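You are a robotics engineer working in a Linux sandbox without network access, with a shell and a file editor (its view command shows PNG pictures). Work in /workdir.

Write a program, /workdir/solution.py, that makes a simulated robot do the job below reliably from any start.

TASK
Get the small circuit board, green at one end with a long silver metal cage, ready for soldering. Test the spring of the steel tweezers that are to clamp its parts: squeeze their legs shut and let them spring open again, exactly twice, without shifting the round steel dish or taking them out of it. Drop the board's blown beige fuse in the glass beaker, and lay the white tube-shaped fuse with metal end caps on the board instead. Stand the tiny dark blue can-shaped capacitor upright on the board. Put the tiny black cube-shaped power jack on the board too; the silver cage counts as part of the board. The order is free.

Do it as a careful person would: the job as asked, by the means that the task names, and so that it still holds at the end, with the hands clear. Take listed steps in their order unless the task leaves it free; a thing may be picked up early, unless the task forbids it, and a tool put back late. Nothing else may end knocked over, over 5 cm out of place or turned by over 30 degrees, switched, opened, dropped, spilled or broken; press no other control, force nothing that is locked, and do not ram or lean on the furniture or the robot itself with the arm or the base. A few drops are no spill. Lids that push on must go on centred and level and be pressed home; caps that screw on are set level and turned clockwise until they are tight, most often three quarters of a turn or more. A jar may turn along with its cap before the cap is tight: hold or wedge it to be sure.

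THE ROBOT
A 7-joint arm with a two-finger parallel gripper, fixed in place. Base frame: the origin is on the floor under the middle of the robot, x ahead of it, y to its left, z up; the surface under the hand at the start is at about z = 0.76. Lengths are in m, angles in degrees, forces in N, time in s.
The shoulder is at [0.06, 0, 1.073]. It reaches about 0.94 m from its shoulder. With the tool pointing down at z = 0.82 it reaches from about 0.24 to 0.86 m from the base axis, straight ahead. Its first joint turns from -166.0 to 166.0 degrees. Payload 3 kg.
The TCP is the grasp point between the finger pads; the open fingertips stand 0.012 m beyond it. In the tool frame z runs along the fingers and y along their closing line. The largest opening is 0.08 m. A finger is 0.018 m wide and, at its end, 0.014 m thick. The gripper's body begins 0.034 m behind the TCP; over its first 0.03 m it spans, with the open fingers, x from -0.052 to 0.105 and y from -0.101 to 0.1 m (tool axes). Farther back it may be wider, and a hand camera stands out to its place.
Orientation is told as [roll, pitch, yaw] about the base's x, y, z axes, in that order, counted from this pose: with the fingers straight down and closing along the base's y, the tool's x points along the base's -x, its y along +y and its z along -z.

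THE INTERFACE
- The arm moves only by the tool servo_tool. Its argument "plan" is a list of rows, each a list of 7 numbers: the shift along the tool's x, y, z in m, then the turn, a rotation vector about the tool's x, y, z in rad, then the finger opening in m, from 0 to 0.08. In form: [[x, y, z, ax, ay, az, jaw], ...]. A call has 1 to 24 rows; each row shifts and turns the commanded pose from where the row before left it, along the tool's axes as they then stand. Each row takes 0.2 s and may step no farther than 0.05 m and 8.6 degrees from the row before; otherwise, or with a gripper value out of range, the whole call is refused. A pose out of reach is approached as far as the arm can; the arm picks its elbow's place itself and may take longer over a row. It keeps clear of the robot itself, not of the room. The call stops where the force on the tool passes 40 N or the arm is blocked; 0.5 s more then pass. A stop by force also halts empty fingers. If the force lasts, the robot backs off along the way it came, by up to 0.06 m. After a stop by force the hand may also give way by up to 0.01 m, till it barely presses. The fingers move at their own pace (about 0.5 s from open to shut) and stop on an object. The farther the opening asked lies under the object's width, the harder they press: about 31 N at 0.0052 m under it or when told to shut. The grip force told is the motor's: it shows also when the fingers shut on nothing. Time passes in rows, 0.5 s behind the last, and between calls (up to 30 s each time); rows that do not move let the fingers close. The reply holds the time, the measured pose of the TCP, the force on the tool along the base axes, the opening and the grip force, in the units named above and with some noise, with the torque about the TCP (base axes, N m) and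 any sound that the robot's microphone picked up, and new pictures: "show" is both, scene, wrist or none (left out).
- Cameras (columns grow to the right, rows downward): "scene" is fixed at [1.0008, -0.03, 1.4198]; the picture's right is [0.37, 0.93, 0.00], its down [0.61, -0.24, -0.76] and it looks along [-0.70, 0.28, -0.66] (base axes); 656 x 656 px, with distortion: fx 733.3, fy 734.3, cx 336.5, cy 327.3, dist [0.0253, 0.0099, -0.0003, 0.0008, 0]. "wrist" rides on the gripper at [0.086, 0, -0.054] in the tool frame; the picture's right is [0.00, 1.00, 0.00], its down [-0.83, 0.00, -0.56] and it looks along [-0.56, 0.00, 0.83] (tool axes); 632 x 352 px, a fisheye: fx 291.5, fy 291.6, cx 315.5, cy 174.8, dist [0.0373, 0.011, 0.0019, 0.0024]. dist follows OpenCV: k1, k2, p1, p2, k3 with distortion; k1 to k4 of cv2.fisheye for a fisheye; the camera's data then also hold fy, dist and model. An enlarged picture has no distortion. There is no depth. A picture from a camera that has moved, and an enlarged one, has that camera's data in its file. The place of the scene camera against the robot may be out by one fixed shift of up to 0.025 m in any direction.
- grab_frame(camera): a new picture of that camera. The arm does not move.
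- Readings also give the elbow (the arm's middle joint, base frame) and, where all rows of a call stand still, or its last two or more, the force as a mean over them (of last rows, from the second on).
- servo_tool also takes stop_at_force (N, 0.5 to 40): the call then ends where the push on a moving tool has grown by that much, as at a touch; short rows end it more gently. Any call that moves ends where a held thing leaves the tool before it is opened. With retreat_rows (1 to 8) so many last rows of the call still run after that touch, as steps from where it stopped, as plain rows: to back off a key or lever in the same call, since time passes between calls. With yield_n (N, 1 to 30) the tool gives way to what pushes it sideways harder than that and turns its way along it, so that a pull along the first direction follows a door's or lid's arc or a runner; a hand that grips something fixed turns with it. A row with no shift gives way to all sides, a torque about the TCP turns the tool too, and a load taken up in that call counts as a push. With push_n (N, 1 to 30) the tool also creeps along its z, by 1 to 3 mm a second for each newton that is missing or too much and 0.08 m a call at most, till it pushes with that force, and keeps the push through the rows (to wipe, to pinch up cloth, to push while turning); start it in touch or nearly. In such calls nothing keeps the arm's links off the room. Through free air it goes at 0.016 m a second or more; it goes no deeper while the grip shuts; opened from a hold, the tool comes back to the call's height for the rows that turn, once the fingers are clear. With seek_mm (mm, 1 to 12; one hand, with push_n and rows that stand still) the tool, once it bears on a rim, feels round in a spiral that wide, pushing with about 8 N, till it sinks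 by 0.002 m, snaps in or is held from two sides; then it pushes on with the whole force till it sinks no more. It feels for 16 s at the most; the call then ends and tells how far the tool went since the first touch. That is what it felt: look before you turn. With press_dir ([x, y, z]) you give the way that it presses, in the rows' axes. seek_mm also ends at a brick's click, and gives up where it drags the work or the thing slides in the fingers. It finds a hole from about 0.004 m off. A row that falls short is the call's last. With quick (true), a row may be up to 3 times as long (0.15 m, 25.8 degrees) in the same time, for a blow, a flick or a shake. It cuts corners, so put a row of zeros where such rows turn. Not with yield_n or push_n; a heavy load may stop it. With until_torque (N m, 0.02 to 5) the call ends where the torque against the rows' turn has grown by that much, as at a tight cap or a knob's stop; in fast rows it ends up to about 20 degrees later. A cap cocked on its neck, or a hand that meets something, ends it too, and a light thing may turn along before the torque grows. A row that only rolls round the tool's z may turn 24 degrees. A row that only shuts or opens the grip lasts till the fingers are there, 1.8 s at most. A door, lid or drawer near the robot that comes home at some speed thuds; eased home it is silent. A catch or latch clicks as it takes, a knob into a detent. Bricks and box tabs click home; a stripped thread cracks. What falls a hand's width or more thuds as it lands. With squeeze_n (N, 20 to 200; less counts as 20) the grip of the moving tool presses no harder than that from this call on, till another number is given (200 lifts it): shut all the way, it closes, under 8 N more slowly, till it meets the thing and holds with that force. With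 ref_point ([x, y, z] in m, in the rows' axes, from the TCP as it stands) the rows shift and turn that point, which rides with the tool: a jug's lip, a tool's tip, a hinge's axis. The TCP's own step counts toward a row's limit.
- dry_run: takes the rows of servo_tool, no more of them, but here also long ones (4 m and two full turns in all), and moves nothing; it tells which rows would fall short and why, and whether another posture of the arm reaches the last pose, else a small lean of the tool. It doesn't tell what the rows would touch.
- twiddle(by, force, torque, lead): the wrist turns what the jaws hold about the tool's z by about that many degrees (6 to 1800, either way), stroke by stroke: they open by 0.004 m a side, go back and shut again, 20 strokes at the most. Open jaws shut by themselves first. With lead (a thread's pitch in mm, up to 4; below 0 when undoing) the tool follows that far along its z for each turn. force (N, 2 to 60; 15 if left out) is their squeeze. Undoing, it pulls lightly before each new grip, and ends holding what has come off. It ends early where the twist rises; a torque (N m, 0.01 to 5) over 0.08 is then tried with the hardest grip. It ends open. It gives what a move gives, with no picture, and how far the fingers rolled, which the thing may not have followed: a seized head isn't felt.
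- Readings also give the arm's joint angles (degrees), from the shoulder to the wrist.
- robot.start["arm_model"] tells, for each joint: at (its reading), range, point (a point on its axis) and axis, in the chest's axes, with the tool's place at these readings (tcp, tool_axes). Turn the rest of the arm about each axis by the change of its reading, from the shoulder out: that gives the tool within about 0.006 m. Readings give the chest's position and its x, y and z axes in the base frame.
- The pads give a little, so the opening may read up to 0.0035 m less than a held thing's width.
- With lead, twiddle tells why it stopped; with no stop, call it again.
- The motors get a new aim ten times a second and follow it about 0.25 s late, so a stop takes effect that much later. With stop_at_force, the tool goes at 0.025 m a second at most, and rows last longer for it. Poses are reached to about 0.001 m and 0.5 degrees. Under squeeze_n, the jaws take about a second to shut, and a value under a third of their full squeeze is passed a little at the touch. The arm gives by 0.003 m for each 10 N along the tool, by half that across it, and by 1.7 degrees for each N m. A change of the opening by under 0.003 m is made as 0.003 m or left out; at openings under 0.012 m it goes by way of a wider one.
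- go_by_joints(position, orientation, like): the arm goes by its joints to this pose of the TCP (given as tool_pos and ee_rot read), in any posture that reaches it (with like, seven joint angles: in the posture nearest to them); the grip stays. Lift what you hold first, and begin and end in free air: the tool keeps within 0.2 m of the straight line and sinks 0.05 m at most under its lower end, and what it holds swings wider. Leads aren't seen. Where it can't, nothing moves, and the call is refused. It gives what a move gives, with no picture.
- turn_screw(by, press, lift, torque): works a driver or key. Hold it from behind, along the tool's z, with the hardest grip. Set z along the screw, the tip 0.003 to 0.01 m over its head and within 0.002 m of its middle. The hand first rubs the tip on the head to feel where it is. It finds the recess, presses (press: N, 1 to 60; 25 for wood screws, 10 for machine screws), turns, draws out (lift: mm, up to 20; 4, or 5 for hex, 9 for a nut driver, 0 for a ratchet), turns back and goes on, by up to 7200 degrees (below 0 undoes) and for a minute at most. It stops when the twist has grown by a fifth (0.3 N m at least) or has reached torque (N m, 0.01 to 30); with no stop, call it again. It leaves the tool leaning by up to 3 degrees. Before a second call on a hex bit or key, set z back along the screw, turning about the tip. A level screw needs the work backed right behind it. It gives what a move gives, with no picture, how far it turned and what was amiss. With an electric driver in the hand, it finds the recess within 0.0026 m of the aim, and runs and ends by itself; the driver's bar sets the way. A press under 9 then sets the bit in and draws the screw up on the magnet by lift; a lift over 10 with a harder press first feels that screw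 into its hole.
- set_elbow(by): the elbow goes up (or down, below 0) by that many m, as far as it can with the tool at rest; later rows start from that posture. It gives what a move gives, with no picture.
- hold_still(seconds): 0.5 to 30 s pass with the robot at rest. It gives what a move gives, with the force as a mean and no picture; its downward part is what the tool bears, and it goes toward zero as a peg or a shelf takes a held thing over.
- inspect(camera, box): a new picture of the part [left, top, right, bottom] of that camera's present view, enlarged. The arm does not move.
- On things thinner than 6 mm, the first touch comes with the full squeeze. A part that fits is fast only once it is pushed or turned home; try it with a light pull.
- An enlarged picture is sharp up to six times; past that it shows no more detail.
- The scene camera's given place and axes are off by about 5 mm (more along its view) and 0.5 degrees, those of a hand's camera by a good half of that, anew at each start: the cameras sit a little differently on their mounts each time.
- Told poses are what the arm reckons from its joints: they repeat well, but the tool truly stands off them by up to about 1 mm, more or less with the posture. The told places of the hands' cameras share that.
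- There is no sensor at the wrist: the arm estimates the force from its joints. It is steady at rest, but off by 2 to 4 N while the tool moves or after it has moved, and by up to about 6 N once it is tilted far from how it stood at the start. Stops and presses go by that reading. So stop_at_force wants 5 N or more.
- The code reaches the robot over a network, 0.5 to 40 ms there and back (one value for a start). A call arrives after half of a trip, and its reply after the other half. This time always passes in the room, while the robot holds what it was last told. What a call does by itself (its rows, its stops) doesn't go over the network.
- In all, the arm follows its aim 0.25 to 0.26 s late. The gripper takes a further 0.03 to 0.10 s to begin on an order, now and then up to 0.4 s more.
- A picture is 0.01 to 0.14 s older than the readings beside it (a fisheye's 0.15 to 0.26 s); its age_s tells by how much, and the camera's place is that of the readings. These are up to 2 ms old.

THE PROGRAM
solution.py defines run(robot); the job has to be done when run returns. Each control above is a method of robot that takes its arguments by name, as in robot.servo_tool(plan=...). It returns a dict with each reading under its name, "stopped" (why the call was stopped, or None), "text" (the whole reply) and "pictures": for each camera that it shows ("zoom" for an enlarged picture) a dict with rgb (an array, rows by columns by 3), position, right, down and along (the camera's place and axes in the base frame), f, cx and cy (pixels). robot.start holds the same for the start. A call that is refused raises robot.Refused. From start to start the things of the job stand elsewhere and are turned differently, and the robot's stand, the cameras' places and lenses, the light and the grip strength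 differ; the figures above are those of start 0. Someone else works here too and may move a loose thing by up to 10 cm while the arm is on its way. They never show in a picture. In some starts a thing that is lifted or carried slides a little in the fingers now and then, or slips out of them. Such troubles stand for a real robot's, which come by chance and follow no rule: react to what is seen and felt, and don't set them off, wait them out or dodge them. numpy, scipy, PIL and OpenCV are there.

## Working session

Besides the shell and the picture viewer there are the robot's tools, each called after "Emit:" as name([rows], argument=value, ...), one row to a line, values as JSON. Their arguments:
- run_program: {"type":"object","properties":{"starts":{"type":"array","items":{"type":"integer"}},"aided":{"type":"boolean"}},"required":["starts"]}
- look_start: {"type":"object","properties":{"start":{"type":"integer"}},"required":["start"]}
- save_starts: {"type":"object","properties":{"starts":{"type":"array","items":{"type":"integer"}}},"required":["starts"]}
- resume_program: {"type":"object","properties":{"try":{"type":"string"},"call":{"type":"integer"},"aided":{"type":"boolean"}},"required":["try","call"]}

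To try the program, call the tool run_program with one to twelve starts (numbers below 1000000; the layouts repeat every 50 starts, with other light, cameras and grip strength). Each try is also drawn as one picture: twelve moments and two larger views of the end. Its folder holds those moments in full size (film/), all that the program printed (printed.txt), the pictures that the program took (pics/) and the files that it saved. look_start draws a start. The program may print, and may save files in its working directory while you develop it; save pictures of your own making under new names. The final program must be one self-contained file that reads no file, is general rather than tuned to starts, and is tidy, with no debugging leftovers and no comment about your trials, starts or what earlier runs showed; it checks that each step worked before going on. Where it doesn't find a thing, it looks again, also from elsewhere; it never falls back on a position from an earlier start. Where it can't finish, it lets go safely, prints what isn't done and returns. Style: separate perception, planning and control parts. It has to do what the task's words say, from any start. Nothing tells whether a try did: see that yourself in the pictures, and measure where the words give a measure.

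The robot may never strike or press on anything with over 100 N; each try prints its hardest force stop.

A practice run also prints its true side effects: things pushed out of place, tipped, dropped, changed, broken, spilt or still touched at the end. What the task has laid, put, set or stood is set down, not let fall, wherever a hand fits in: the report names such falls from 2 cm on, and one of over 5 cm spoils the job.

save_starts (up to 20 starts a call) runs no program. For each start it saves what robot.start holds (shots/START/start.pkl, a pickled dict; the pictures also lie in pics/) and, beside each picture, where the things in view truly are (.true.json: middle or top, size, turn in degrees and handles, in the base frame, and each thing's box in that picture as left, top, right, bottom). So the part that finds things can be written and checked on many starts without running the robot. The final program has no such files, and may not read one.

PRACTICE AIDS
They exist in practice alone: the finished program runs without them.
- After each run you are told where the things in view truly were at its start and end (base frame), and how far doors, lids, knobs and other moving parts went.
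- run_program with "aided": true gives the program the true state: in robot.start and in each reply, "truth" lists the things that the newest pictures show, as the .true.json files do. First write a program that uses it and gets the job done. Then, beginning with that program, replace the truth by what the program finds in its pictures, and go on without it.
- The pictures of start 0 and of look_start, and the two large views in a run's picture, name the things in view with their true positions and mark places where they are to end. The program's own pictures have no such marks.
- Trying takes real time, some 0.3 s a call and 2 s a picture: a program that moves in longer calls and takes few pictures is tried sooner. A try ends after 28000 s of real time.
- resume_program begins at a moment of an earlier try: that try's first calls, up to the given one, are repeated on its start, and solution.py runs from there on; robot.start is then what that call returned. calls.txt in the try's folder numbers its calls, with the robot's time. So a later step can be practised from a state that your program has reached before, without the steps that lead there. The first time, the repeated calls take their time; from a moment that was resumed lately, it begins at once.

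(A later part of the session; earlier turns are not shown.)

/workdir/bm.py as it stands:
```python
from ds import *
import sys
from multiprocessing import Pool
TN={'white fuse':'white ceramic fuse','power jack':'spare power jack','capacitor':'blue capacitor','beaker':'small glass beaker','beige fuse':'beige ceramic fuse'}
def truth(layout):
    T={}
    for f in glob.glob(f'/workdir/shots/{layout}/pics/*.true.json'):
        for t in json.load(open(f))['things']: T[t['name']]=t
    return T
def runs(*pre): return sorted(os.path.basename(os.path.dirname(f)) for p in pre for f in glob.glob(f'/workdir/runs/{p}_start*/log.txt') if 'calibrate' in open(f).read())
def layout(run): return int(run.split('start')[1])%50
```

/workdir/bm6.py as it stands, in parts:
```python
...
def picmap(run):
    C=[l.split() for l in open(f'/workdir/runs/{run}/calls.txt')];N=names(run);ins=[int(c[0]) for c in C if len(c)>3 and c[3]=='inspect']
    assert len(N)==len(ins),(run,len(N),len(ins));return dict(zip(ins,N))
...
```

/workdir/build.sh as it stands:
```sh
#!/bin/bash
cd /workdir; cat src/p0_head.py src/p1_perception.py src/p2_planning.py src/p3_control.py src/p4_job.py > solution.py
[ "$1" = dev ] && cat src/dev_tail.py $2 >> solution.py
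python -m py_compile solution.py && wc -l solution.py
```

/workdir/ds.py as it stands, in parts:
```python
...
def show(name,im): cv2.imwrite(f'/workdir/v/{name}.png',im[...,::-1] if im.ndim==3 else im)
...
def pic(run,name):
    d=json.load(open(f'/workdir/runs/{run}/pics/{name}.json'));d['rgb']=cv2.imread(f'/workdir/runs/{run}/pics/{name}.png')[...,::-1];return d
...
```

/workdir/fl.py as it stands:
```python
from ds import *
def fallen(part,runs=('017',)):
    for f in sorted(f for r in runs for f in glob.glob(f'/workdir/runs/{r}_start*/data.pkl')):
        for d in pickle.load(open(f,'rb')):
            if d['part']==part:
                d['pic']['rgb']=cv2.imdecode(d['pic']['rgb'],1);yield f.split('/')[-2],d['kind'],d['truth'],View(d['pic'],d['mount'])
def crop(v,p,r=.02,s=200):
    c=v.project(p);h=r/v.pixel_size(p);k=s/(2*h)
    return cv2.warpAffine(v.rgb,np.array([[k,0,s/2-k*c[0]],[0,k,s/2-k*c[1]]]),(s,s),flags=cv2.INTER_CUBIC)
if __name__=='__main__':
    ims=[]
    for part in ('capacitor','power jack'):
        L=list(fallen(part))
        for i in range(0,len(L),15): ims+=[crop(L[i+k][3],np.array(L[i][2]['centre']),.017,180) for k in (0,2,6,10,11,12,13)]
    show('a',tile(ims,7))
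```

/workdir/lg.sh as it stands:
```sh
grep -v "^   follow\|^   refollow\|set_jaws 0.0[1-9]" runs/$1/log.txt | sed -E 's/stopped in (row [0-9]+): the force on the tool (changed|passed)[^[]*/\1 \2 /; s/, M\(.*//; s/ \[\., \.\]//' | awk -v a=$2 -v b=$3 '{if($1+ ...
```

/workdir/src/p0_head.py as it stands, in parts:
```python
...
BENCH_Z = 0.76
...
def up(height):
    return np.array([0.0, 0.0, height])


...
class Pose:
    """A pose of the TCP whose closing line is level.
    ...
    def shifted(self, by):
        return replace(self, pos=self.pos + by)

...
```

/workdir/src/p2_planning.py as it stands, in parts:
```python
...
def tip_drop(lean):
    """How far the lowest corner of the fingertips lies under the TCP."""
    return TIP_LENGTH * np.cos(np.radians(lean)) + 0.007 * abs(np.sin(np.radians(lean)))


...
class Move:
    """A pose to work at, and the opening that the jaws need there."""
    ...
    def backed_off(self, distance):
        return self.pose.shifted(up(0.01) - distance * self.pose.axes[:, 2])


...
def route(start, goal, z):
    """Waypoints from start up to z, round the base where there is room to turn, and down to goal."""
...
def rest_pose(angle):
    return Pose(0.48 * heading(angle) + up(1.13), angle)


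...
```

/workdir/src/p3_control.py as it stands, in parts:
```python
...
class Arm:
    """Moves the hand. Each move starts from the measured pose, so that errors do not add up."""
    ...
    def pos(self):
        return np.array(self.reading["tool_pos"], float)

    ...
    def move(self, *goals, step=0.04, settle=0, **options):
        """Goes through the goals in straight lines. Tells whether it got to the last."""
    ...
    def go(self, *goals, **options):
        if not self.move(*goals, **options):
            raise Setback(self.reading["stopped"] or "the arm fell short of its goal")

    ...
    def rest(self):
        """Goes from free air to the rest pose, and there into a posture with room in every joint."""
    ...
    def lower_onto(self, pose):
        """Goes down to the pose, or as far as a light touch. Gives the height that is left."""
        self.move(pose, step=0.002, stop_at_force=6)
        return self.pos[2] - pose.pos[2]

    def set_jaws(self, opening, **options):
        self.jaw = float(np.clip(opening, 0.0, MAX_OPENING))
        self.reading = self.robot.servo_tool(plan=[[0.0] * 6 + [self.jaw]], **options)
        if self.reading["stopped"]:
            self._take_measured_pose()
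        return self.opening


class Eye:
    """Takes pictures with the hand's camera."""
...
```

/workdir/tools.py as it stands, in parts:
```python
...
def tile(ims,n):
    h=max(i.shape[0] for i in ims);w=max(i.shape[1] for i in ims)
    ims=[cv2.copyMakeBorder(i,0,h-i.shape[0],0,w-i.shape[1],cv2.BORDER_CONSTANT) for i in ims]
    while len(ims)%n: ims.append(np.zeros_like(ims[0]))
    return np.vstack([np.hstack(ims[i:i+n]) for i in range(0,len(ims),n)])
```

Emit:
run_program(starts=[50,54,65,68])

```text
start 50: the program ran to its end; ended at 654 s after 353 calls; force stops 0; side effects: none; picture: runs/018_start50/film.png
truly, at the start (base frame, m): tweezers leg middle [0.6, 0.17, 0.778], turned to -0.0 degrees (shut 0.0, open 5.0); beige ceramic fuse middle [0.387, 0.419, 0.769], turned -45.0 degrees; small glass beaker middle [0.291, 0.254, 0.788], turned -23.0 degrees; blue capacitor middle [0.61, 0.364, 0.77], turned -43.0 degrees; card slot board middle [0.401, 0.405, 0.763], turned -45.0 degrees; white ceramic fuse middle [0.721, 0.307, 0.763], turned 120.0 degrees; spare power jack middle [0.488, 0.079, 0.765], turned 89.0 degrees; grey penlight cell middle [0.493, 0.483, 0.767], turned 49.0 degrees; blue penlight cell middle [0.444, 0.533, 0.767], turned 35.0 degrees; coin cell middle [0.373, 0.547, 0.762], turned -45.0 degrees; spare processor chip middle [0.387, 0.596, 0.762], turned -39.0 degrees; soldering iron cord middle [0.599, 0.528, 0.766]; power resistor middle [0.663, 0.313, 0.765], turned -35.0 degrees; steel tweezers middle [0.605, 0.173, 0.778], turned -47.0 degrees; steel parts dish middle [0.613, 0.165, 0.781], turned -45.0 degrees; black test probe middle [0.309, 0.675, 0.765], turned -136.0 degrees
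truly, at the end (base frame, m): tweezers leg middle [0.6, 0.17, 0.778], turned to -0.0 degrees (shut 0.0, open 5.0); small glass beaker middle [0.291, 0.254, 0.788], turned -23.0 degrees; blue capacitor middle [0.402, 0.402, 0.776], turned 101.0 degrees; card slot board middle [0.401, 0.405, 0.763], turned -45.0 degrees; white ceramic fuse middle [0.383, 0.419, 0.769], turned 45.0 degrees; spare power jack middle [0.366, 0.436, 0.771], turned -75.0 degrees; steel tweezers middle [0.605, 0.173, 0.778], turned -47.0 degrees; steel parts dish middle [0.613, 0.165, 0.781], turned -45.0 degrees
truly, parts that move: tweezers leg turns from 0 (shut) to 5 (open) degrees: -0 at the start, -0 to -0 on the way, -0 at the end; solder station heat knob turns from 0 (shut) to 180 (open) degrees: 0 at the start, 0 to 0 on the way, 0 at the end; supply volts knob turns from 0 (shut) to 270 (open) degrees: 0 at the start, 0 to 0 on the way, 0 at the end; supply current limit knob turns from 0 (shut) to 270 (open) degrees: 0 at the start, 0 to 0 on the way, 0 at the end; supply power switch turns from 0 (shut) to 40 (open) degrees: -0 at the start, -0 to -0 on the way, -0 at the end; top left parts cabinet drawer slides from 0 (shut) to 125 (open) mm: 0 at the start, 0 to 0 on the way, 0 at the end
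tipped power jack
Trouble in move_part: the power jack has slipped out
tipped capacitor
Trouble in move_part: the capacitor has slipped out
Not done: the tweezers were squeezed 0 times, not twice.

start 54: the program ran to its end; ended at 1445 s after 789 calls; force stops 1, the hardest at 40 N; side effects: capacitor tipped; picture: runs/018_start54/film.png
truly, at the start (base frame, m): tweezers leg middle [0.69, 0.08, 0.778], turned to -0.0 degrees (shut 0.0, open 5.0); beige ceramic fuse middle [0.477, 0.33, 0.769], turned -45.0 degrees; small glass beaker middle [0.326, 0.46, 0.788], turned -152.0 degrees; blue capacitor middle [0.627, 0.35, 0.77], turned 123.0 degrees; card slot board middle [0.491, 0.315, 0.763], turned -45.0 degrees; white ceramic fuse middle [0.663, 0.414, 0.763], turned -27.0 degrees; spare power jack middle [0.451, 0.209, 0.765], turned -19.0 degrees; coin cell middle [0.462, 0.457, 0.762], turned -45.0 degrees; blue penlight cell middle [0.533, 0.443, 0.767], turned 35.0 degrees; spare processor chip middle [0.477, 0.506, 0.762], turned -39.0 degrees; grey penlight cell middle [0.583, 0.393, 0.767], turned 49.0 degrees; supply volts knob middle [0.691, 0.472, 0.826], turned to 0.0 degrees (shut 0.0, open 270.0); soldering iron cord middle [0.528, 0.599, 0.766]; supply current limit knob middle [0.731, 0.433, 0.826], turned to 0.0 degrees (shut 0.0, open 270.0)
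truly, at the end (base frame, m): tweezers leg middle [0.69, 0.08, 0.778], turned to -0.0 degrees (shut 0.0, open 5.0); small glass beaker middle [0.326, 0.46, 0.788], turned -152.0 degrees; blue capacitor middle [0.507, 0.299, 0.767], turned -130.0 degrees; card slot board middle [0.491, 0.315, 0.763], turned -45.0 degrees; white ceramic fuse middle [0.472, 0.33, 0.769], turned -134.0 degrees; spare power jack middle [0.455, 0.348, 0.773], turned -120.0 degrees; grey penlight cell middle [0.583, 0.393, 0.767], turned 49.0 degrees; blue penlight cell middle [0.533, 0.442, 0.767], turned 32.0 degrees; coin cell middle [0.462, 0.457, 0.762], turned -45.0 degrees
truly, parts that move: tweezers leg turns from 0 (shut) to 5 (open) degrees: -0 at the start, -0 to -0 on the way, -0 at the end; supply volts knob turns from 0 (shut) to 270 (open) degrees: 0 at the start, 0 to 0 on the way, 0 at the end; supply current limit knob turns from 0 (shut) to 270 (open) degrees: 0 at the start, 0 to 0 on the way, 0 at the end; multimeter dial turns from 0 (shut) to 144 (open) degrees: 0 at the start, 0 to 0 on the way, 0 at the end; solder station heat knob turns from 0 (shut) to 180 (open) degrees: 0 at the start, 0 to 0 on the way, 0 at the end; supply power switch turns from 0 (shut) to 40 (open) degrees: -0 at the start, -0 to -0 on the way, -0 at the end; brush slider slides from 0 (shut) to 19 (open) mm: 0 at the start, 0 to 0 on the way, 0 at the end; top left parts cabinet drawer slides from 0 (shut) to 125 (open) mm: 0 at the start, 0 to 0 on the way, 0 at the end
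tipped power jack
Trouble in move_part: the power jack has slipped out
tipped capacitor
Trouble in move_part: the capacitor has slipped out
Trouble in move_part: the capacitor is not to be seen where it was let go
Trouble in move_part: the capacitor is nowhere to be seen
Lost sight of the capacitor; looking again.
Trouble in move_part: the jaws did not close on the capacitor
Trouble in move_part: the capacitor is nowhere to be seen
Not done: the capacitor is not in place at the board; the tweezers were squeezed 0 times, not twice.

start 65: the program ran to its end; ended at 669 s after 366 calls; force stops 0; side effects: none; picture: runs/018_start65/film.png
truly, at the start (base frame, m): tweezers leg middle [0.75, 0.091, 0.778], turned to -0.0 degrees (shut 0.0, open 5.0); beige ceramic fuse middle [0.537, 0.34, 0.769], turned -45.0 degrees; small glass beaker middle [0.33, 0.277, 0.788], turned -14.0 degrees; blue capacitor middle [0.643, 0.326, 0.77], turned 121.0 degrees; card slot board middle [0.551, 0.326, 0.763], turned -45.0 degrees; white ceramic fuse middle [0.828, 0.357, 0.763], turned -153.0 degrees; spare power jack middle [0.6, 0.174, 0.765], turned 81.0 degrees
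truly, at the end (base frame, m): tweezers leg middle [0.75, 0.091, 0.778], turned to -0.0 degrees (shut 0.0, open 5.0); beige ceramic fuse middle [0.332, 0.275, 0.772], turned 44.0 degrees; small glass beaker middle [0.33, 0.277, 0.788], turned -14.0 degrees; blue capacitor middle [0.551, 0.322, 0.776], turned -125.0 degrees; card slot board middle [0.552, 0.326, 0.763], turned -45.0 degrees; white ceramic fuse middle [0.532, 0.34, 0.769], turned -135.0 degrees; spare power jack middle [0.515, 0.359, 0.771], turned 156.0 degrees; coin cell middle [0.523, 0.467, 0.762], turned -45.0 degrees
truly, parts that move: tweezers leg turns from 0 (shut) to 5 (open) degrees: -0 at the start, -0 to -0 on the way, -0 at the end; multimeter dial turns from 0 (shut) to 144 (open) degrees: 0 at the start, 0 to 0 on the way, 0 at the end; brush slider slides from 0 (shut) to 19 (open) mm: 0 at the start, 0 to 0 on the way, 0 at the end; solder station heat knob turns from 0 (shut) to 180 (open) degrees: 0 at the start, 0 to 0 on the way, 0 at the end; supply volts knob turns from 0 (shut) to 270 (open) degrees: 0 at the start, 0 to 0 on the way, 0 at the end; supply current limit knob turns from 0 (shut) to 270 (open) degrees: 0 at the start, 0 to 0 on the way, 0 at the end; supply power switch turns from 0 (shut) to 40 (open) degrees: -0 at the start, -0 to -0 on the way, -0 at the end
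Trouble in move_part: stopped in row 4: the held thing left the tool; the commanded pose is now the measured one
tipped capacitor
Trouble in move_part: the capacitor has slipped out
Lost sight of the capacitor; looking again.
Not done: the tweezers were squeezed 0 times, not twice.

start 68: the program ran to its end; ended at 687 s after 382 calls; force stops 0; side effects: none; picture: runs/018_start68/film.png
truly, at the start (base frame, m): tweezers leg middle [0.717, 0.124, 0.778], turned to -0.0 degrees (shut 0.0, open 5.0); beige ceramic fuse middle [0.504, 0.373, 0.769], turned -45.0 degrees; small glass beaker middle [0.258, 0.373, 0.788], turned -11.0 degrees; blue capacitor middle [0.665, 0.314, 0.77], turned -162.0 degrees; card slot board middle [0.518, 0.359, 0.763], turned -45.0 degrees; white ceramic fuse middle [0.556, 0.549, 0.763], turned 125.0 degrees; spare power jack middle [0.436, 0.261, 0.765], turned -167.0 degrees; steel tweezers middle [0.723, 0.126, 0.778], turned -47.0 degrees; steel parts dish middle [0.73, 0.118, 0.781], turned -45.0 degrees
truly, at the end (base frame, m): tweezers leg middle [0.717, 0.124, 0.778], turned to -0.0 degrees (shut 0.0, open 5.0); beige ceramic fuse middle [0.264, 0.369, 0.772], turned 56.0 degrees; small glass beaker middle [0.258, 0.373, 0.788], turned -11.0 degrees; blue capacitor middle [0.517, 0.355, 0.776], turned -58.0 degrees; card slot board middle [0.518, 0.359, 0.763], turned -45.0 degrees; white ceramic fuse middle [0.5, 0.373, 0.769], turned 45.0 degrees; spare power jack middle [0.483, 0.39, 0.771], turned -30.0 degrees
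truly, parts that move: tweezers leg turns from 0 (shut) to 5 (open) degrees: -0 at the start, -0 to -0 on the way, -0 at the end; multimeter dial turns from 0 (shut) to 144 (open) degrees: 0 at the start, 0 to 0 on the way, 0 at the end; brush slider slides from 0 (shut) to 19 (open) mm: 0 at the start, 0 to 0 on the way, 0 at the end; solder station heat knob turns from 0 (shut) to 180 (open) degrees: 0 at the start, 0 to 0 on the way, 0 at the end; supply volts knob turns from 0 (shut) to 270 (open) degrees: 0 at the start, 0 to 0 on the way, 0 at the end; supply current limit knob turns from 0 (shut) to 270 (open) degrees: 0 at the start, 0 to 0 on the way, 0 at the end; supply power switch turns from 0 (shut) to 40 (open) degrees: -0 at the start, -0 to -0 on the way, -0 at the end
tipped power jack
Trouble in move_part: the power jack has slipped out
Trouble in move_part: the jaws did not close on the power jack
tipped capacitor
Trouble in move_part: the capacitor has slipped out
Not done: the tweezers were squeezed 0 times, not twice.
```

```bash
cd /workdir; bash lg.sh 018_start54 225 800 180 | grep -v "recognise.*sc 0.[0-4]" | grep -v "scan.*None" | head -70; echo; bash lg.sh 018_start65 175 400 180 | grep -v "recognise.*sc 0.[0-4]"| head -60; echo;  bash lg.sh 018_start68 195 260 180
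```

```text
226 is_in_place power jack -> True
226 hints capacitor -> [[0.6268 0.3501 0.776 ], [0.6458 0.7219 0.776 ]]
238 scan capacitor [0.6268 0.3501 0.776 ] 0 -> S([0.6269 0.3502 0.776 ] yaw -0.0 sc 0.95)
239 choose capacitor . -> M([0.6269 0.3502 0.778 ] yaw 30 lean 0 open 0.0240 cost 0.00 0)
245 approach capacitor . -> M([0.6276 0.35   0.778 ] yaw 30 lean 0 open 0.0240 cost 0.00 0)
246 lower_onto P([0.6276 0.35   0.778 ] 30 0) -> 0.0002
247 set_jaws 0.0000 -> 0.0088
248 pick_up capacitor -> None
256 set_jaws 0 -> 0.0000
258 recover -> None
268 hints capacitor -> [[0.6272 0.3495 0.765 ], [0.5187 0.4317 0.765 ]]
280 scan capacitor [0.6272 0.3495 0.765 ] 0 -> S([0.6273 0.3496 0.765 ] yaw 297.3 sc 0.95) CAPACITOR_LYING
281 choose capacitor . -> M([0.63   0.3443 0.7747] yaw 117 lean 22 open 0.0240 cost 0.44 270)
288 approach capacitor . -> M([0.6293 0.3453 0.7747] yaw 117 lean 22 open 0.0240 cost 0.44 270)
289 lower_onto P([0.6293 0.3453 0.7747] 117 22) -> 0.0001
290 set_jaws 0.0000 -> 0.0086
291 pick_up capacitor -> None
292 choose board . -> M([0.4928 0.308  0.7822] yaw -45 lean -52 open 0.0200 cost 0.39 )
299 approach board . -> M([0.4935 0.3078 0.7822] yaw -45 lean -52 open 0.0200 cost 0.39 )
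300 servo_tool !! row 7 changed [0.4934, 0.3078, 0.7843] 0.0086 []
300 lower_onto P([0.4935 0.3078 0.7792] -45 -52) -> 0.0051
   recognise capacitor S([0.5059 0.301  0.765 ] yaw 319.1 sc 0.53) CAPACITOR_LYING
309 is_in_place capacitor -> False
309 recover -> None
   recognise capacitor S([0.5059 0.3013 0.765 ] yaw 317.6 sc 0.59) CAPACITOR_LYING
   recognise capacitor S([0.5059 0.3011 0.765 ] yaw 317.5 sc 0.69) CAPACITOR_LYING
325 hints capacitor -> [[0.5211 0.4313 0.765 ], [0.5523 0.4542 0.765 ]]
   recognise capacitor S([0.5234 0.4338 0.765 ] yaw 215.2 sc 0.62) CAPACITOR_LYING
   recognise capacitor S([0.5235 0.4337 0.765 ] yaw 215.5 sc 0.70) CAPACITOR_LYING
361 hints capacitor -> [[0.5182 0.4311 0.765 ], [0.7015 0.6256 0.765 ]]
422 hints capacitor -> [[0.5176 0.43   0.765 ], [0.5468 0.4527 0.765 ]]
   recognise capacitor S([0.5215 0.4341 0.765 ] yaw 214.8 sc 0.64) CAPACITOR_LYING
   recognise capacitor S([0.5216 0.4341 0.765 ] yaw 35.1 sc 0.62) CAPACITOR_LYING
   recognise capacitor S([0.52   0.4327 0.765 ] yaw 35.3 sc 0.60) CAPACITOR_LYING
   recognise capacitor S([0.5192 0.4314 0.765 ] yaw 35.7 sc 0.59) CAPACITOR_LYING
482 recover -> None
494 scan beaker [0.3263 0.461  0.815 ] 0 -> S([0.3258 0.4606 0.815 ] yaw -0.0 sc 0.94)
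506 scan board [0.4903 0.3153 0.766 ] 0 -> S([0.4896 0.3161 0.766 ] yaw 315.1 sc 0.85)
   recognise beige fuse S([0.3263 0.4623 0.7722] yaw 60.8 sc 0.88)
510 is_in_place beige fuse -> True
   recognise white fuse S([0.4713 0.3304 0.7692] yaw 46.0 sc 0.88)
514 is_in_place white fuse -> True
   recognise power jack S([0.4542 0.3475 0.78  ] yaw 58.8 sc 0.90) JACK_ON_END
518 is_in_place power jack -> True
   recognise capacitor S([0.506 0.301 0.765] yaw 318.3 sc 0.58) CAPACITOR_LYING
522 is_in_place capacitor -> False
   recognise capacitor S([0.5065 0.3012 0.765 ] yaw 316.0 sc 0.54) CAPACITOR_LYING
531 hints capacitor -> [[0.5208 0.4309 0.765 ], [0.5523 0.4537 0.765 ]]
   recognise capacitor S([0.5207 0.432  0.765 ] yaw 35.5 sc 0.59) CAPACITOR_LYING
   recognise capacitor S([0.5208 0.4321 0.765 ] yaw 34.9 sc 0.68) CAPACITOR_LYING
   recognise capacitor S([0.5221 0.4329 0.765 ] yaw 34.7 sc 0.70) CAPACITOR_LYING
555 scan capacitor [0.5523 0.4537 0.765 ] 0 -> S([0.5482 0.4512 0.765 ] yaw 214.8 sc 0.77) CAPACITOR_LYING
556 choose capacitor . -> M([0.5433 0.4478 0.7747] yaw 30 lean 22 open 0.0260 cost 0.33 270)
   recognise capacitor S([0.5221 0.4326 0.765 ] yaw 34.9 sc 0.71) CAPACITOR_LYING
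572 scan capacitor [0.5482 0.4512 0.765 ] 0 -> S([0.5481 0.4512 0.765 ] yaw 215.2 sc 0.78) CAPACITOR_LYING
573 choose capacitor . -> M([0.5432 0.4477 0.7747] yaw 30 lean 22 open 0.0260 cost 0.48 270)
579 approach capacitor . -> M([0.5432 0.4477 0.7747] yaw 30 lean 22 open 0.0260 cost 0.48 270)
580 lower_onto P([0.5432 0.4477 0.7747] 30 22) -> 0.0004
581 set_jaws 0.0000 -> 0.0134
582 pick_up RAISED Setback('the jaws did not close on the capacitor') 
583 recover -> None
   recognise capacitor S([0.5222 0.4337 0.765 ] yaw 211.8 sc 0.66) CAPACITOR_LYING
599 hints capacitor -> [[0.7028 0.624  0.765 ], [0.5532 0.4525 0.765 ]]
633 hints capacitor -> [[0.5173 0.4318 0.765 ], [0.7013 0.6254 0.765 ]]
694 hints capacitor -> [[0.517  0.4306 0.765 ], [0.5473 0.4515 0.765 ]]
   recognise capacitor S([0.5212 0.4344 0.765 ] yaw 31.3 sc 0.64) CAPACITOR_LYING
   recognise capacitor S([0.5212 0.4344 0.765 ] yaw 31.4 sc 0.60) CAPACITOR_LYING
   recognise capacitor S([0.5199 0.4328 0.765 ] yaw 26.1 sc 0.56) CAPACITOR_LYING
748 recover -> None
760 scan beaker [0.3258 0.4606 0.815 ] 0 -> S([0.3258 0.4605 0.815 ] yaw -0.0 sc 0.94)

178 scan power jack [0.5973 0.1759 0.8599] 0 -> None
182 hints power jack -> [[0.6091 0.226  0.771 ], [0.8446 0.4201 0.771 ]]
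194 scan power jack [0.6091 0.226  0.771 ] 0 -> S([0.6093 0.2262 0.771 ] yaw 80.2 sc 0.92) JACK_ON_SIDE
195 choose power jack . -> M([0.6093 0.2262 0.775 ] yaw -10 lean 0 open 0.0282 cost 0.15 0)
201 approach power jack . -> M([0.6101 0.2256 0.775 ] yaw -9 lean 0 open 0.0282 cost 0.15 0)
202 lower_onto P([0.6101 0.2256 0.775 ] -9 0) -> 0.0000
203 set_jaws 0.0000 -> 0.0101
204 pick_up power jack -> None
205 choose board . -> M([0.5153 0.358  0.781 ] yaw -30 lean -0 open 0.0210 cost 0.32 )
211 approach board . -> M([0.5151 0.3581 0.781 ] yaw -30 lean -0 open 0.0210 cost 0.32 )
212 servo_tool !! row 7 changed [0.5157, 0.3584, 0.7809] 0.0101 []
212 lower_onto P([0.5151 0.3581 0.778 ] -30 -0) -> 0.0029
   recognise power jack S([0.515  0.3591 0.777 ] yaw 59.9 sc 0.92) JACK_ON_SIDE
220 is_in_place power jack -> True
220 hints capacitor -> [[0.6433 0.3265 0.776 ]]
222 rest -> None
234 scan capacitor [0.6433 0.3265 0.776 ] 0 -> S([0.6434 0.3267 0.776 ] yaw 0.0 sc 0.96)
235 choose capacitor . -> M([0.6434 0.3267 0.778 ] yaw 25 lean 0 open 0.0240 cost 0.01 0)
241 approach capacitor . -> M([0.6438 0.3265 0.778 ] yaw 25 lean 0 open 0.0240 cost 0.01 0)
242 lower_onto P([0.6438 0.3265 0.778 ] 25 0) -> -0.0006
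243 set_jaws 0.0000 -> 0.0088
244 pick_up capacitor -> None
252 set_jaws 0 -> 0.0000
254 recover -> None
257 rest -> None
262 scan capacitor [0.6021 0.3041 0.8304] 0 -> None
266 hints capacitor -> [[0.6444 0.3271 0.765 ], [0.5825 0.4415 0.765 ]]
278 scan capacitor [0.6444 0.3271 0.765 ] 0 -> S([0.6445 0.3271 0.765 ] yaw 209.0 sc 0.96) CAPACITOR_LYING
279 choose capacitor . -> M([0.6392 0.3242 0.7747] yaw 29 lean 22 open 0.0240 cost 0.01 270)
297 scan capacitor [0.6452 0.3274 0.765 ] 0 -> S([0.6443 0.3272 0.765 ] yaw 209.0 sc 0.96) CAPACITOR_LYING
298 choose capacitor . -> M([0.6391 0.3242 0.7747] yaw 29 lean 22 open 0.0240 cost 0.01 270)
304 approach capacitor . -> M([0.6399 0.3246 0.7747] yaw 29 lean 22 open 0.0240 cost 0.01 270)
305 lower_onto P([0.6399 0.3246 0.7747] 29 22) -> 0.0008
306 set_jaws 0.0000 -> 0.0088
307 pick_up capacitor -> None
308 choose board . -> M([0.5542 0.3189 0.7823] yaw -45 lean -52 open 0.0200 cost 0.38 )
315 approach board . -> M([0.5545 0.3186 0.7823] yaw -45 lean -52 open 0.0200 cost 0.38 )
316 servo_tool !! row 7 changed [0.555, 0.3184, 0.7815] 0.0088 []
316 lower_onto P([0.5545 0.3186 0.7793] -45 -52) -> 0.0022
   recognise capacitor S([0.5511 0.3233 0.782 ] yaw -0.0 sc 0.93)
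325 is_in_place capacitor -> True
337 scan beaker [0.3302 0.2776 0.815 ] 0 -> S([0.33   0.2776 0.815 ] yaw -0.0 sc 0.97)
349 scan board [0.5507 0.3266 0.766 ] 0 -> S([0.5515 0.3274 0.766 ] yaw 315.0 sc 0.74)
   recognise beige fuse S([0.3323 0.2756 0.7722] yaw 44.0 sc 0.76)
353 is_in_place beige fuse -> True
   recognise white fuse S([0.5329 0.3406 0.7692] yaw 44.7 sc 0.70)
357 is_in_place white fuse -> True
   recognise power jack S([0.5157 0.3596 0.777 ] yaw 60.0 sc 0.93) JACK_ON_SIDE
361 is_in_place power jack -> True
   recognise capacitor S([0.5511 0.3231 0.782 ] yaw -0.0 sc 0.91)
365 is_in_place capacitor -> True
real 857 cpu 183 calls 366

202 scan power jack [0.438  0.2707 0.771 ] 0 -> S([0.4376 0.271  0.771 ] yaw 87.9 sc 0.98) JACK_ON_SIDE
203 choose power jack . -> M([0.4376 0.271  0.775 ] yaw -2 lean 0 open 0.0282 cost 0.17 0)
209 approach power jack . -> M([0.4379 0.2712 0.775 ] yaw -2 lean 0 open 0.0282 cost 0.17 0)
210 lower_onto P([0.4379 0.2712 0.775 ] -2 0) -> 0.0000
211 set_jaws 0.0000 -> 0.0000
212 pick_up RAISED Setback('the jaws did not close on the power jack') 
213 recover -> None
   recognise power jack S([0.4379 0.2712 0.771 ] yaw 0.0 sc 0.00)
218 scan power jack [0.4379 0.2712 0.771 ] 0 -> None
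222 hints power jack -> [[0.5051 0.3017 0.771 ], [0.4849 0.5404 0.771 ]]
234 scan power jack [0.5051 0.3017 0.771 ] 0 -> S([0.5054 0.302  0.771 ] yaw 79.2 sc 0.97) JACK_ON_SIDE
235 choose power jack . -> M([0.5054 0.302  0.775 ] yaw 79 lean 0 open 0.0282 cost 0.44 90)
241 approach power jack . -> M([0.5051 0.3024 0.775 ] yaw 79 lean 0 open 0.0282 cost 0.44 90)
242 lower_onto P([0.5051 0.3024 0.775 ] 79 0) -> -0.0003
243 set_jaws 0.0000 -> 0.0136
244 pick_up power jack -> None
245 choose board . -> M([0.4825 0.3894 0.7807] yaw -30 lean 0 open 0.0240 cost 0.34 )
251 approach board . -> M([0.4826 0.3898 0.7807] yaw -30 lean 0 open 0.0240 cost 0.34 )
252 servo_tool !! row 7 changed [0.4834, 0.39, 0.7803] 0.0136 []
252 lower_onto P([0.4826 0.3898 0.7777] -30 0) -> 0.0026
   recognise power jack S([0.4835 0.3891 0.777 ] yaw 150.0 sc 0.97) JACK_ON_SIDE
260 is_in_place power jack -> True
260 hints capacitor -> [[0.6662 0.3127 0.776 ]]
```

```bash
cd /workdir; python - <<'E'
from fl import *
from bm6 import picmap
ims=[]
for run,calls in (('018_start54',(294,296,298)),('018_start65',(310,312,314))):
    M=picmap(run);print([k for k in M if calls[0]-3<k<calls[-1]+12])
    for k in [k for k in M if calls[0]-2<k<calls[-1]+12][:4]: ims.append(cv2.resize(pic(run,M[k])['rgb'],(360,360),interpolation=cv2.INTER_AREA))
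show('a',tile(ims,4))
E
sed -n '/^29[0-9]/,/^305/p' runs/018_start54/joints.txt | head -12; sed -n '/^30[89]/,/^320/p' runs/018_start65/joints.txt | head -12; grep -h "lower_onto.*-52" runs/018*/log.txt
```

```text
[295, 297, 299, 307, 309]
[311, 313, 315, 323, 325]
290 servo_tool [0.63 0.35 0.77] [16, 47, 13, 97, 20, 39, -108]
291 servo_tool [0.64 0.33 0.83] [15, 40, 12, 99, 21, 44, -108]
293 servo_tool [0.56 0.26 0.86] [51, 23, -23, 124, 15, 36, 28]
294 servo_tool [0.55 0.25 0.86] [28, 36, -15, 105, 51, 83, 30]
296 servo_tool [0.52 0.28 0.82] [30, 37, -13, 110, 54, 76, 28]
298 servo_tool [0.49 0.31 0.79] [33, 39, -12, 112, 58, 72, 26]
300 servo_tool [0.49 0.31 0.78] [32, 40, -12, 111, 58, 72, 27]
301 servo_tool [0.49 0.31 0.78] [32, 40, -11, 111, 58, 72, 26]
302 servo_tool [0.49 0.31 0.78] [32, 40, -11, 111, 58, 72, 26]
303 servo_tool [0.5 0.3 0.8] [32, 38, -12, 111, 56, 74, 28]
304 servo_tool [0.55 0.25 0.85] [27, 36, -15, 105, 51, 82, 30]
305 servo_tool [0.48 0.3  0.98] [46, 2, -10, 132, 1, 46, 3]
309 servo_tool [0.61 0.26 0.86] [13, 40, 2, 94, 38, 76, 40]
310 servo_tool [0.61 0.26 0.85] [11, 44, 3, 90, 41, 81, 39]
312 servo_tool [0.58 0.29 0.82] [13, 44, 5, 95, 43, 76, 38]
314 servo_tool [0.55 0.32 0.79] [15, 46, 6, 98, 44, 70, 37]
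316 servo_tool [0.56 0.32 0.78] [16, 47, 5, 97, 45, 70, 36]
317 servo_tool [0.55 0.32 0.78] [16, 47, 5, 98, 46, 70, 35]
318 servo_tool [0.55 0.32 0.78] [16, 47, 5, 98, 46, 70, 35]
319 servo_tool [0.57 0.31 0.8 ] [15, 45, 4, 97, 44, 73, 37]
320 servo_tool [0.61 0.26 0.85] [11, 44, 2, 90, 41, 82, 39]
303 lower_onto P([0.4063 0.403  0.7792] -0 -52) -> 0.0039
300 lower_onto P([0.4935 0.3078 0.7792] -45 -52) -> 0.0051
316 lower_onto P([0.5545 0.3186 0.7793] -45 -52) -> 0.0022
332 lower_onto P([0.5214 0.3511 0.7791] -45 -52) -> 0.0019
```

View /workdir/v/a.png

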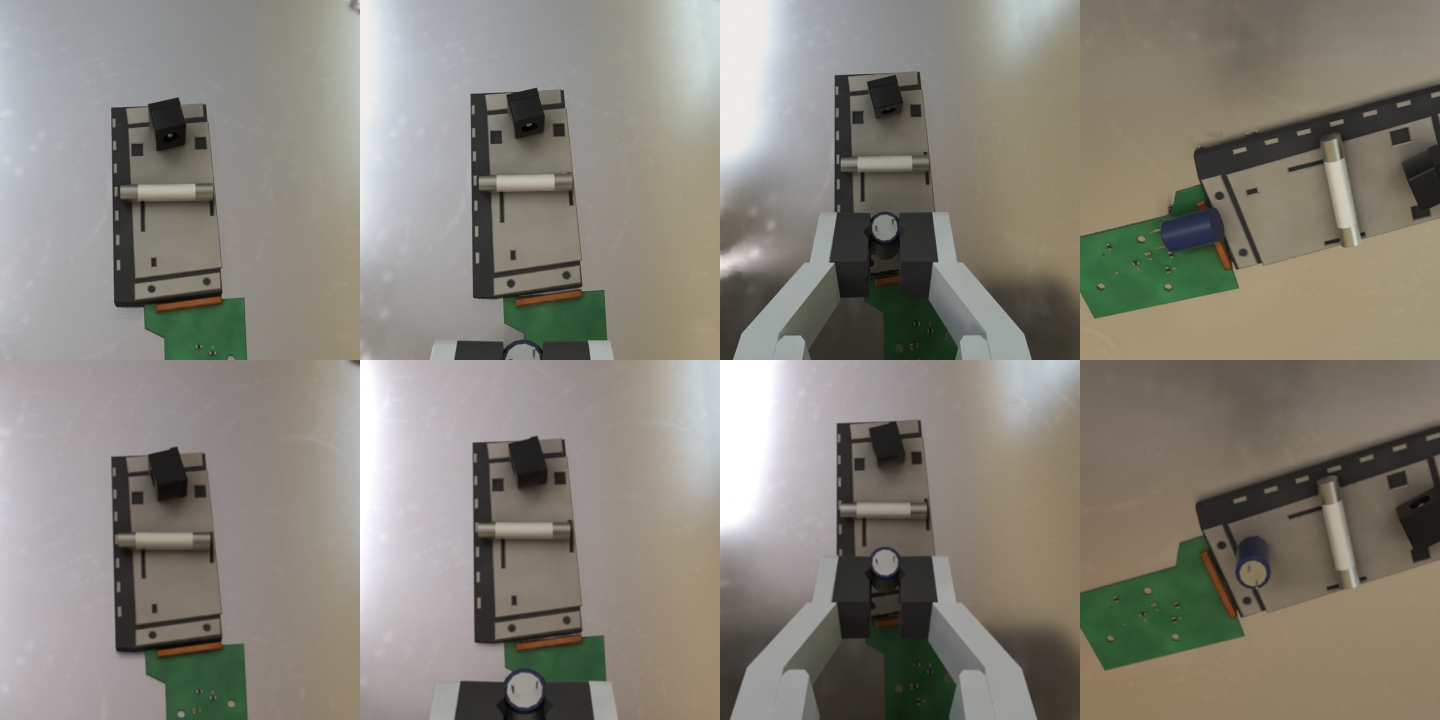

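```bash
cd /workdir; sed -n 299,305p runs/018_start54/calls.txt; cat > tail_rel.py <<'E'


def run(robot):
    arm=Arm(robot,rest_pose(45));eye=Eye(robot,arm)
    def t(s):
        r=robot.grab_frame(camera='wrist');print(s,arm.pos,arm.opening,arm.reading['wrist_force'],[(x['centre'],x['tilt'],x['foot_top_z']) for x in r['truth'] if 'capacitor' in x['name']])
    arm.jaw=0.0;t('start');p=arm.pose
    arm.lower_onto(p.shifted(up(-.013)));t('touch')
    arm.go(arm.pose.shifted(up(.0003)));t('rise')
    arm.set_jaws(.02);t('open');robot.hold_still(seconds=1);t('wait')
    m=Move(p.shifted(up(-.01)),.02)
    arm.go(m.backed_off(0),step=.008);t('up');arm.go(m.backed_off(.02),step=.008);t('back')
E
./build.sh dev tail_rel.py
```

```text
299 568.6 s inspect
300 570.6 s servo_tool
301 571.3 s servo_tool
302 572.2 s servo_tool
303 573.6 s servo_tool
304 574.5 s servo_tool
305 579.8 s servo_tool
1701 solution.py
```

Emit:
resume_program(try="018_start54", call=299, aided=true)

```text
start 54: the program crashed; ended at 569 s after 0 calls; force stops 1, the hardest at 40 N; side effects: capacitor is still touched; picture: runs/019_start54/film.png
truly, at the start (base frame, m): tweezers leg middle [0.69, 0.08, 0.778], turned to -0.0 degrees (shut 0.0, open 5.0); beige ceramic fuse middle [0.477, 0.33, 0.769], turned -45.0 degrees; small glass beaker middle [0.326, 0.46, 0.788], turned -152.0 degrees; blue capacitor middle [0.627, 0.35, 0.77], turned 123.0 degrees; card slot board middle [0.491, 0.315, 0.763], turned -45.0 degrees; white ceramic fuse middle [0.663, 0.414, 0.763], turned -27.0 degrees; spare power jack middle [0.451, 0.209, 0.765], turned -19.0 degrees; coin cell middle [0.462, 0.457, 0.762], turned -45.0 degrees; blue penlight cell middle [0.533, 0.443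, 0.767], turned 35.0 degrees; spare processor chip middle [0.477, 0.506, 0.762], turned -39.0 degrees; grey penlight cell middle [0.583, 0.393, 0.767], turned 49.0 degrees; supply volts knob middle [0.691, 0.472, 0.826], turned to 0.0 degrees (shut 0.0, open 270.0); soldering iron cord middle [0.528, 0.599, 0.766]; supply current limit knob middle [0.731, 0.433, 0.826], turned to 0.0 degrees (shut 0.0, open 270.0)
truly, at the end (base frame, m): tweezers leg middle [0.69, 0.08, 0.778], turned to -0.0 degrees (shut 0.0, open 5.0); small glass beaker middle [0.326, 0.46, 0.788], turned -152.0 degrees; blue capacitor middle [0.489, 0.313, 0.785], turned -114.0 degrees; card slot board middle [0.491, 0.315, 0.763], turned -45.0 degrees; white ceramic fuse middle [0.472, 0.33, 0.769], turned -134.0 degrees; spare power jack middle [0.454, 0.347, 0.773], turned -120.0 degrees; grey penlight cell middle [0.583, 0.393, 0.767], turned 49.0 degrees; blue penlight cell middle [0.533, 0.443, 0.767], turned 35.0 degrees; coin cell middle [0.462, 0.457, 0.762], turned -45.0 degrees; spare processor chip middle [0.477, 0.506, 0.762], turned -39.0 degrees; supply volts knob middle [0.691, 0.472, 0.826], turned to 0.0 degrees (shut 0.0, open 270.0); supply current limit knob middle [0.731, 0.433, 0.826], turned to 0.0 degrees (shut 0.0, open 270.0); power resistor middle [0.752, 0.223, 0.765], turned -35.0 degrees; soldering iron cord middle [0.528, 0.599, 0.766]; steel tweezers middle [0.695, 0.083, 0.778], turned -47.0 degrees; steel parts dish middle [0.703, 0.075, 0.781], turned -45.0 degrees
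truly, parts that move: tweezers leg turns from 0 (shut) to 5 (open) degrees: -0 at the start, -0 to -0 on the way, -0 at the end; supply volts knob turns from 0 (shut) to 270 (open) degrees: 0 at the start, 0 to 0 on the way, 0 at the end; supply current limit knob turns from 0 (shut) to 270 (open) degrees: 0 at the start, 0 to 0 on the way, 0 at the end; solder station heat knob turns from 0 (shut) to 180 (open) degrees: 0 at the start, 0 to 0 on the way, 0 at the end
Traceback (most recent call last):
  File "solution.py", line 1693, in run
    arm=Arm(robot,rest_pose(45));eye=Eye(robot,arm)
                                     ~~~^^^^^^^^^^^
  File "solution.py", line 1154, in __init__
    self.lens = View(robot.start["pictures"]["wrist"])
                     ~~~~~~~~~~~~~~~~~~~~~~~^^^^^^^^^
KeyError: 'wrist'
```

```bash
cd /workdir; sed -i 's/;eye=Eye(robot,arm)//' tail_rel.py; ./build.sh dev tail_rel.py; grep -h passed runs/018_start54/log.txt | cut -c1-220
```

```text
1701 solution.py
140 servo_tool !! stopped in row 7: the force on the tool passed its limit at 40 N (the readings are from after the stop); the commanded pose is now the measured one [0.472, 0.3288, 0.7795] 0.0309 []
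```

Emit:
resume_program(try="018_start54", call=299, aided=true)

```text
start 54: the program ran to its end; ended at 576 s after 13 calls; force stops 0; side effects: capacitor tipped; picture: runs/020_start54/film.png
truly, at the start (base frame, m): tweezers leg middle [0.69, 0.08, 0.778], turned to -0.0 degrees (shut 0.0, open 5.0); beige ceramic fuse middle [0.477, 0.33, 0.769], turned -45.0 degrees; small glass beaker middle [0.326, 0.46, 0.788], turned -152.0 degrees; blue capacitor middle [0.627, 0.35, 0.77], turned 123.0 degrees; card slot board middle [0.491, 0.315, 0.763], turned -45.0 degrees; white ceramic fuse middle [0.663, 0.414, 0.763], turned -27.0 degrees; spare power jack middle [0.451, 0.209, 0.765], turned -19.0 degrees; coin cell middle [0.462, 0.457, 0.762], turned -45.0 degrees; blue penlight cell middle [0.533, 0.443, 0.767], turned 35.0 degrees; spare processor chip middle [0.477, 0.506, 0.762], turned -39.0 degrees; grey penlight cell middle [0.583, 0.393, 0.767], turned 49.0 degrees; supply volts knob middle [0.691, 0.472, 0.826], turned to 0.0 degrees (shut 0.0, open 270.0); soldering iron cord middle [0.528, 0.599, 0.766]; supply current limit knob middle [0.731, 0.433, 0.826], turned to 0.0 degrees (shut 0.0, open 270.0)
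truly, at the end (base frame, m): tweezers leg middle [0.69, 0.08, 0.778], turned to -0.0 degrees (shut 0.0, open 5.0); small glass beaker middle [0.326, 0.46, 0.788], turned -152.0 degrees; blue capacitor middle [0.508, 0.299, 0.767], turned -130.0 degrees; card slot board middle [0.491, 0.316, 0.763], turned -45.0 degrees; white ceramic fuse middle [0.472, 0.33, 0.769], turned -134.0 degrees; spare power jack middle [0.455, 0.348, 0.773], turned -120.0 degrees; grey penlight cell middle [0.583, 0.393, 0.767], turned 49.0 degrees; blue penlight cell middle [0.533, 0.443, 0.767], turned 35.0 degrees; coin cell middle [0.462, 0.457, 0.762], turned -45.0 degrees; spare processor chip middle [0.477, 0.506, 0.762], turned -39.0 degrees; supply power switch middle [0.679, 0.478, 0.784], turned to -0.0 degrees (shut 0.0, open 40.0); supply volts knob middle [0.691, 0.472, 0.826], turned to 0.0 degrees (shut 0.0, open 270.0); power resistor middle [0.752, 0.223, 0.765], turned -35.0 degrees; supply current limit knob middle [0.731, 0.433, 0.826], turned to 0.0 degrees (shut 0.0, open 270.0); steel tweezers middle [0.695, 0.083, 0.778], turned -47.0 degrees; steel parts dish middle [0.703, 0.075, 0.781], turned -45.0 degrees
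truly, parts that move: tweezers leg turns from 0 (shut) to 5 (open) degrees: -0 at the start, -0 to -0 on the way, -0 at the end; supply volts knob turns from 0 (shut) to 270 (open) degrees: 0 at the start, 0 to 0 on the way, 0 at the end; supply current limit knob turns from 0 (shut) to 270 (open) degrees: 0 at the start, 0 to 0 on the way, 0 at the end; supply power switch turns from 0 (shut) to 40 (open) degrees: -0 at the start, -0 to -0 on the way, -0 at the end
start [0.4935 0.3078 0.7918] 0.0086 [3.1, -1.9, 0.4] [([0.489, 0.313, 0.785], 20, [0.773, 0.797])]
touch [0.4937 0.3081 0.7841] 0.0086 [2.6, -2.3, 0.2] [([0.489, 0.313, 0.777], 20, [0.765, 0.789])]
rise [0.4937 0.308  0.7841] 0.0086 [2.2, -1.0, -0.4] [([0.489, 0.313, 0.777], 20, [0.765, 0.789])]
open [0.4937 0.308  0.784 ] 0.0195 [2.2, -1.0, -0.5] [([0.508, 0.299, 0.767], 103, [0.759, 0.775])]
wait [0.4937 0.308  0.784 ] 0.0195 [2.2, -1.0, -0.5] [([0.508, 0.299, 0.767], 103, [0.759, 0.775])]
up [0.4932 0.3079 0.7924] 0.0195 [2.8, -1.9, 0.0] [([0.508, 0.299, 0.767], 103, [0.759, 0.775])]
back [0.5052 0.2964 0.8037] 0.0195 [3.1, -0.8, 0.2] [([0.508, 0.299, 0.767], 103, [0.759, 0.775])]
```

```bash
cd /workdir; cat > tail_env.py <<'E'


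def run(robot):
    arm=Arm(robot,rest_pose(45));arm.set_jaws(.02)
    for lean in (0,22,26,30,35,42,-45,-50,-55,-60,-66,-75):
        p=np.array([.47,.2,BENCH_Z]);yaw=-45 if lean<=0 else 135
        if lean==-45: arm.rest()
        g=Pose(p+up(.01),yaw,lean)
        arm.go(*route(arm.pose,g.shifted(up(.08)),.9));arm.move(g,step=.002,stop_at_force=6)
        print(lean,round((arm.pos[2]-BENCH_Z)*1e3,1),round(arm.pose.lean,1),round(tip_drop(lean)*1e3,1),bool(arm.reading['stopped']))
        arm.go(g.shifted(up(.08)))
E
./build.sh dev tail_env.py
```

```text
1700 solution.py
```

Emit:
run_program(starts=[0], aided=true)

```text
start 0: the program ran to its end; ended at 118 s after 47 calls; force stops 0; side effects: none; picture: runs/021_start0/film.png
truly, at the start (base frame, m): tweezers leg middle [0.6, 0.17, 0.778], turned to -0.0 degrees (shut 0.0, open 5.0); beige ceramic fuse middle [0.387, 0.419, 0.769], turned -45.0 degrees; small glass beaker middle [0.291, 0.254, 0.788], turned -23.0 degrees; blue capacitor middle [0.61, 0.364, 0.77], turned -43.0 degrees; card slot board middle [0.401, 0.405, 0.763], turned -45.0 degrees; white ceramic fuse middle [0.721, 0.307, 0.763], turned 120.0 degrees; spare power jack middle [0.488, 0.079, 0.765], turned 89.0 degrees; grey penlight cell middle [0.493, 0.483, 0.767], turned 49.0 degrees; blue penlight cell middle [0.444, 0.533, 0.767], turned 35.0 degrees; coin cell middle [0.373, 0.547, 0.762], turned -45.0 degrees; spare processor chip middle [0.387, 0.596, 0.762], turned -39.0 degrees
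truly, at the end (base frame, m): tweezers leg middle [0.6, 0.171, 0.779], turned to -0.0 degrees (shut 0.0, open 5.0); beige ceramic fuse middle [0.387, 0.419, 0.769], turned -45.0 degrees; small glass beaker middle [0.291, 0.254, 0.788], turned -23.0 degrees; blue capacitor middle [0.61, 0.364, 0.77], turned -43.0 degrees; card slot board middle [0.401, 0.405, 0.763], turned -45.0 degrees; white ceramic fuse middle [0.721, 0.307, 0.763], turned 120.0 degrees; steel tweezers middle [0.605, 0.174, 0.779], turned -46.0 degrees; steel parts dish middle [0.613, 0.166, 0.781], turned -44.0 degrees; power resistor middle [0.663, 0.313, 0.765], turned -35.0 degrees; grey penlight cell middle [0.493, 0.483, 0.767], turned 49.0 degrees; blue penlight cell middle [0.444, 0.533, 0.767], turned 35.0 degrees; supply power switch middle [0.75, 0.408, 0.784], turned to -0.0 degrees (shut 0.0, open 40.0); supply volts knob middle [0.762, 0.401, 0.826], turned to 0.0 degrees (shut 0.0, open 270.0); soldering iron cord middle [0.599, 0.528, 0.766]; supply current limit knob middle [0.802, 0.362, 0.826], turned to 0.0 degrees (shut 0.0, open 270.0); coin cell middle [0.373, 0.547, 0.762], turned -45.0 degrees
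truly, parts that move: tweezers leg turns from 0 (shut) to 5 (open) degrees: -0 at the start, -0 to -0 on the way, -0 at the end; supply power switch turns from 0 (shut) to 40 (open) degrees: -0 at the start, -0 to -0 on the way, -0 at the end; supply volts knob turns from 0 (shut) to 270 (open) degrees: 0 at the start, 0 to 0 on the way, 0 at the end; supply current limit knob turns from 0 (shut) to 270 (open) degrees: 0 at the start, 0 to 0 on the way, 0 at the end
0 12.3 0.2 12.0 True
22 31.1 21.4 13.7 True
26 39.4 25.9 13.9 True
30 45.4 29.2 13.9 True
35 55.0 34.4 13.8 True
42 69.2 41.9 13.6 True
-45 32.0 -44.4 13.4 True
-50 40.5 -49.6 13.1 True
-55 47.6 -54.6 12.6 True
-60 53.8 -59.7 12.1 True
-66 60.8 -66.1 11.3 True
-75 72.0 -74.3 9.9 True
```

```bash
cd /workdir; sed -i 's/p=np.array(\[.47,.2,BENCH_Z\]);yaw=-45 if lean<=0 else 135/p=np.array([.43,.25,BENCH_Z]);yaw=30 if lean<=0 else 210/; s/(0,22,26,30,35,42,-45,-50,-55,-60,-66,-75)/(22,26,30,35,-45,-50,-55,-60,-66)/' tail_env.py; ./build.sh dev tail_env.py
```

```text
1700 solution.py
```

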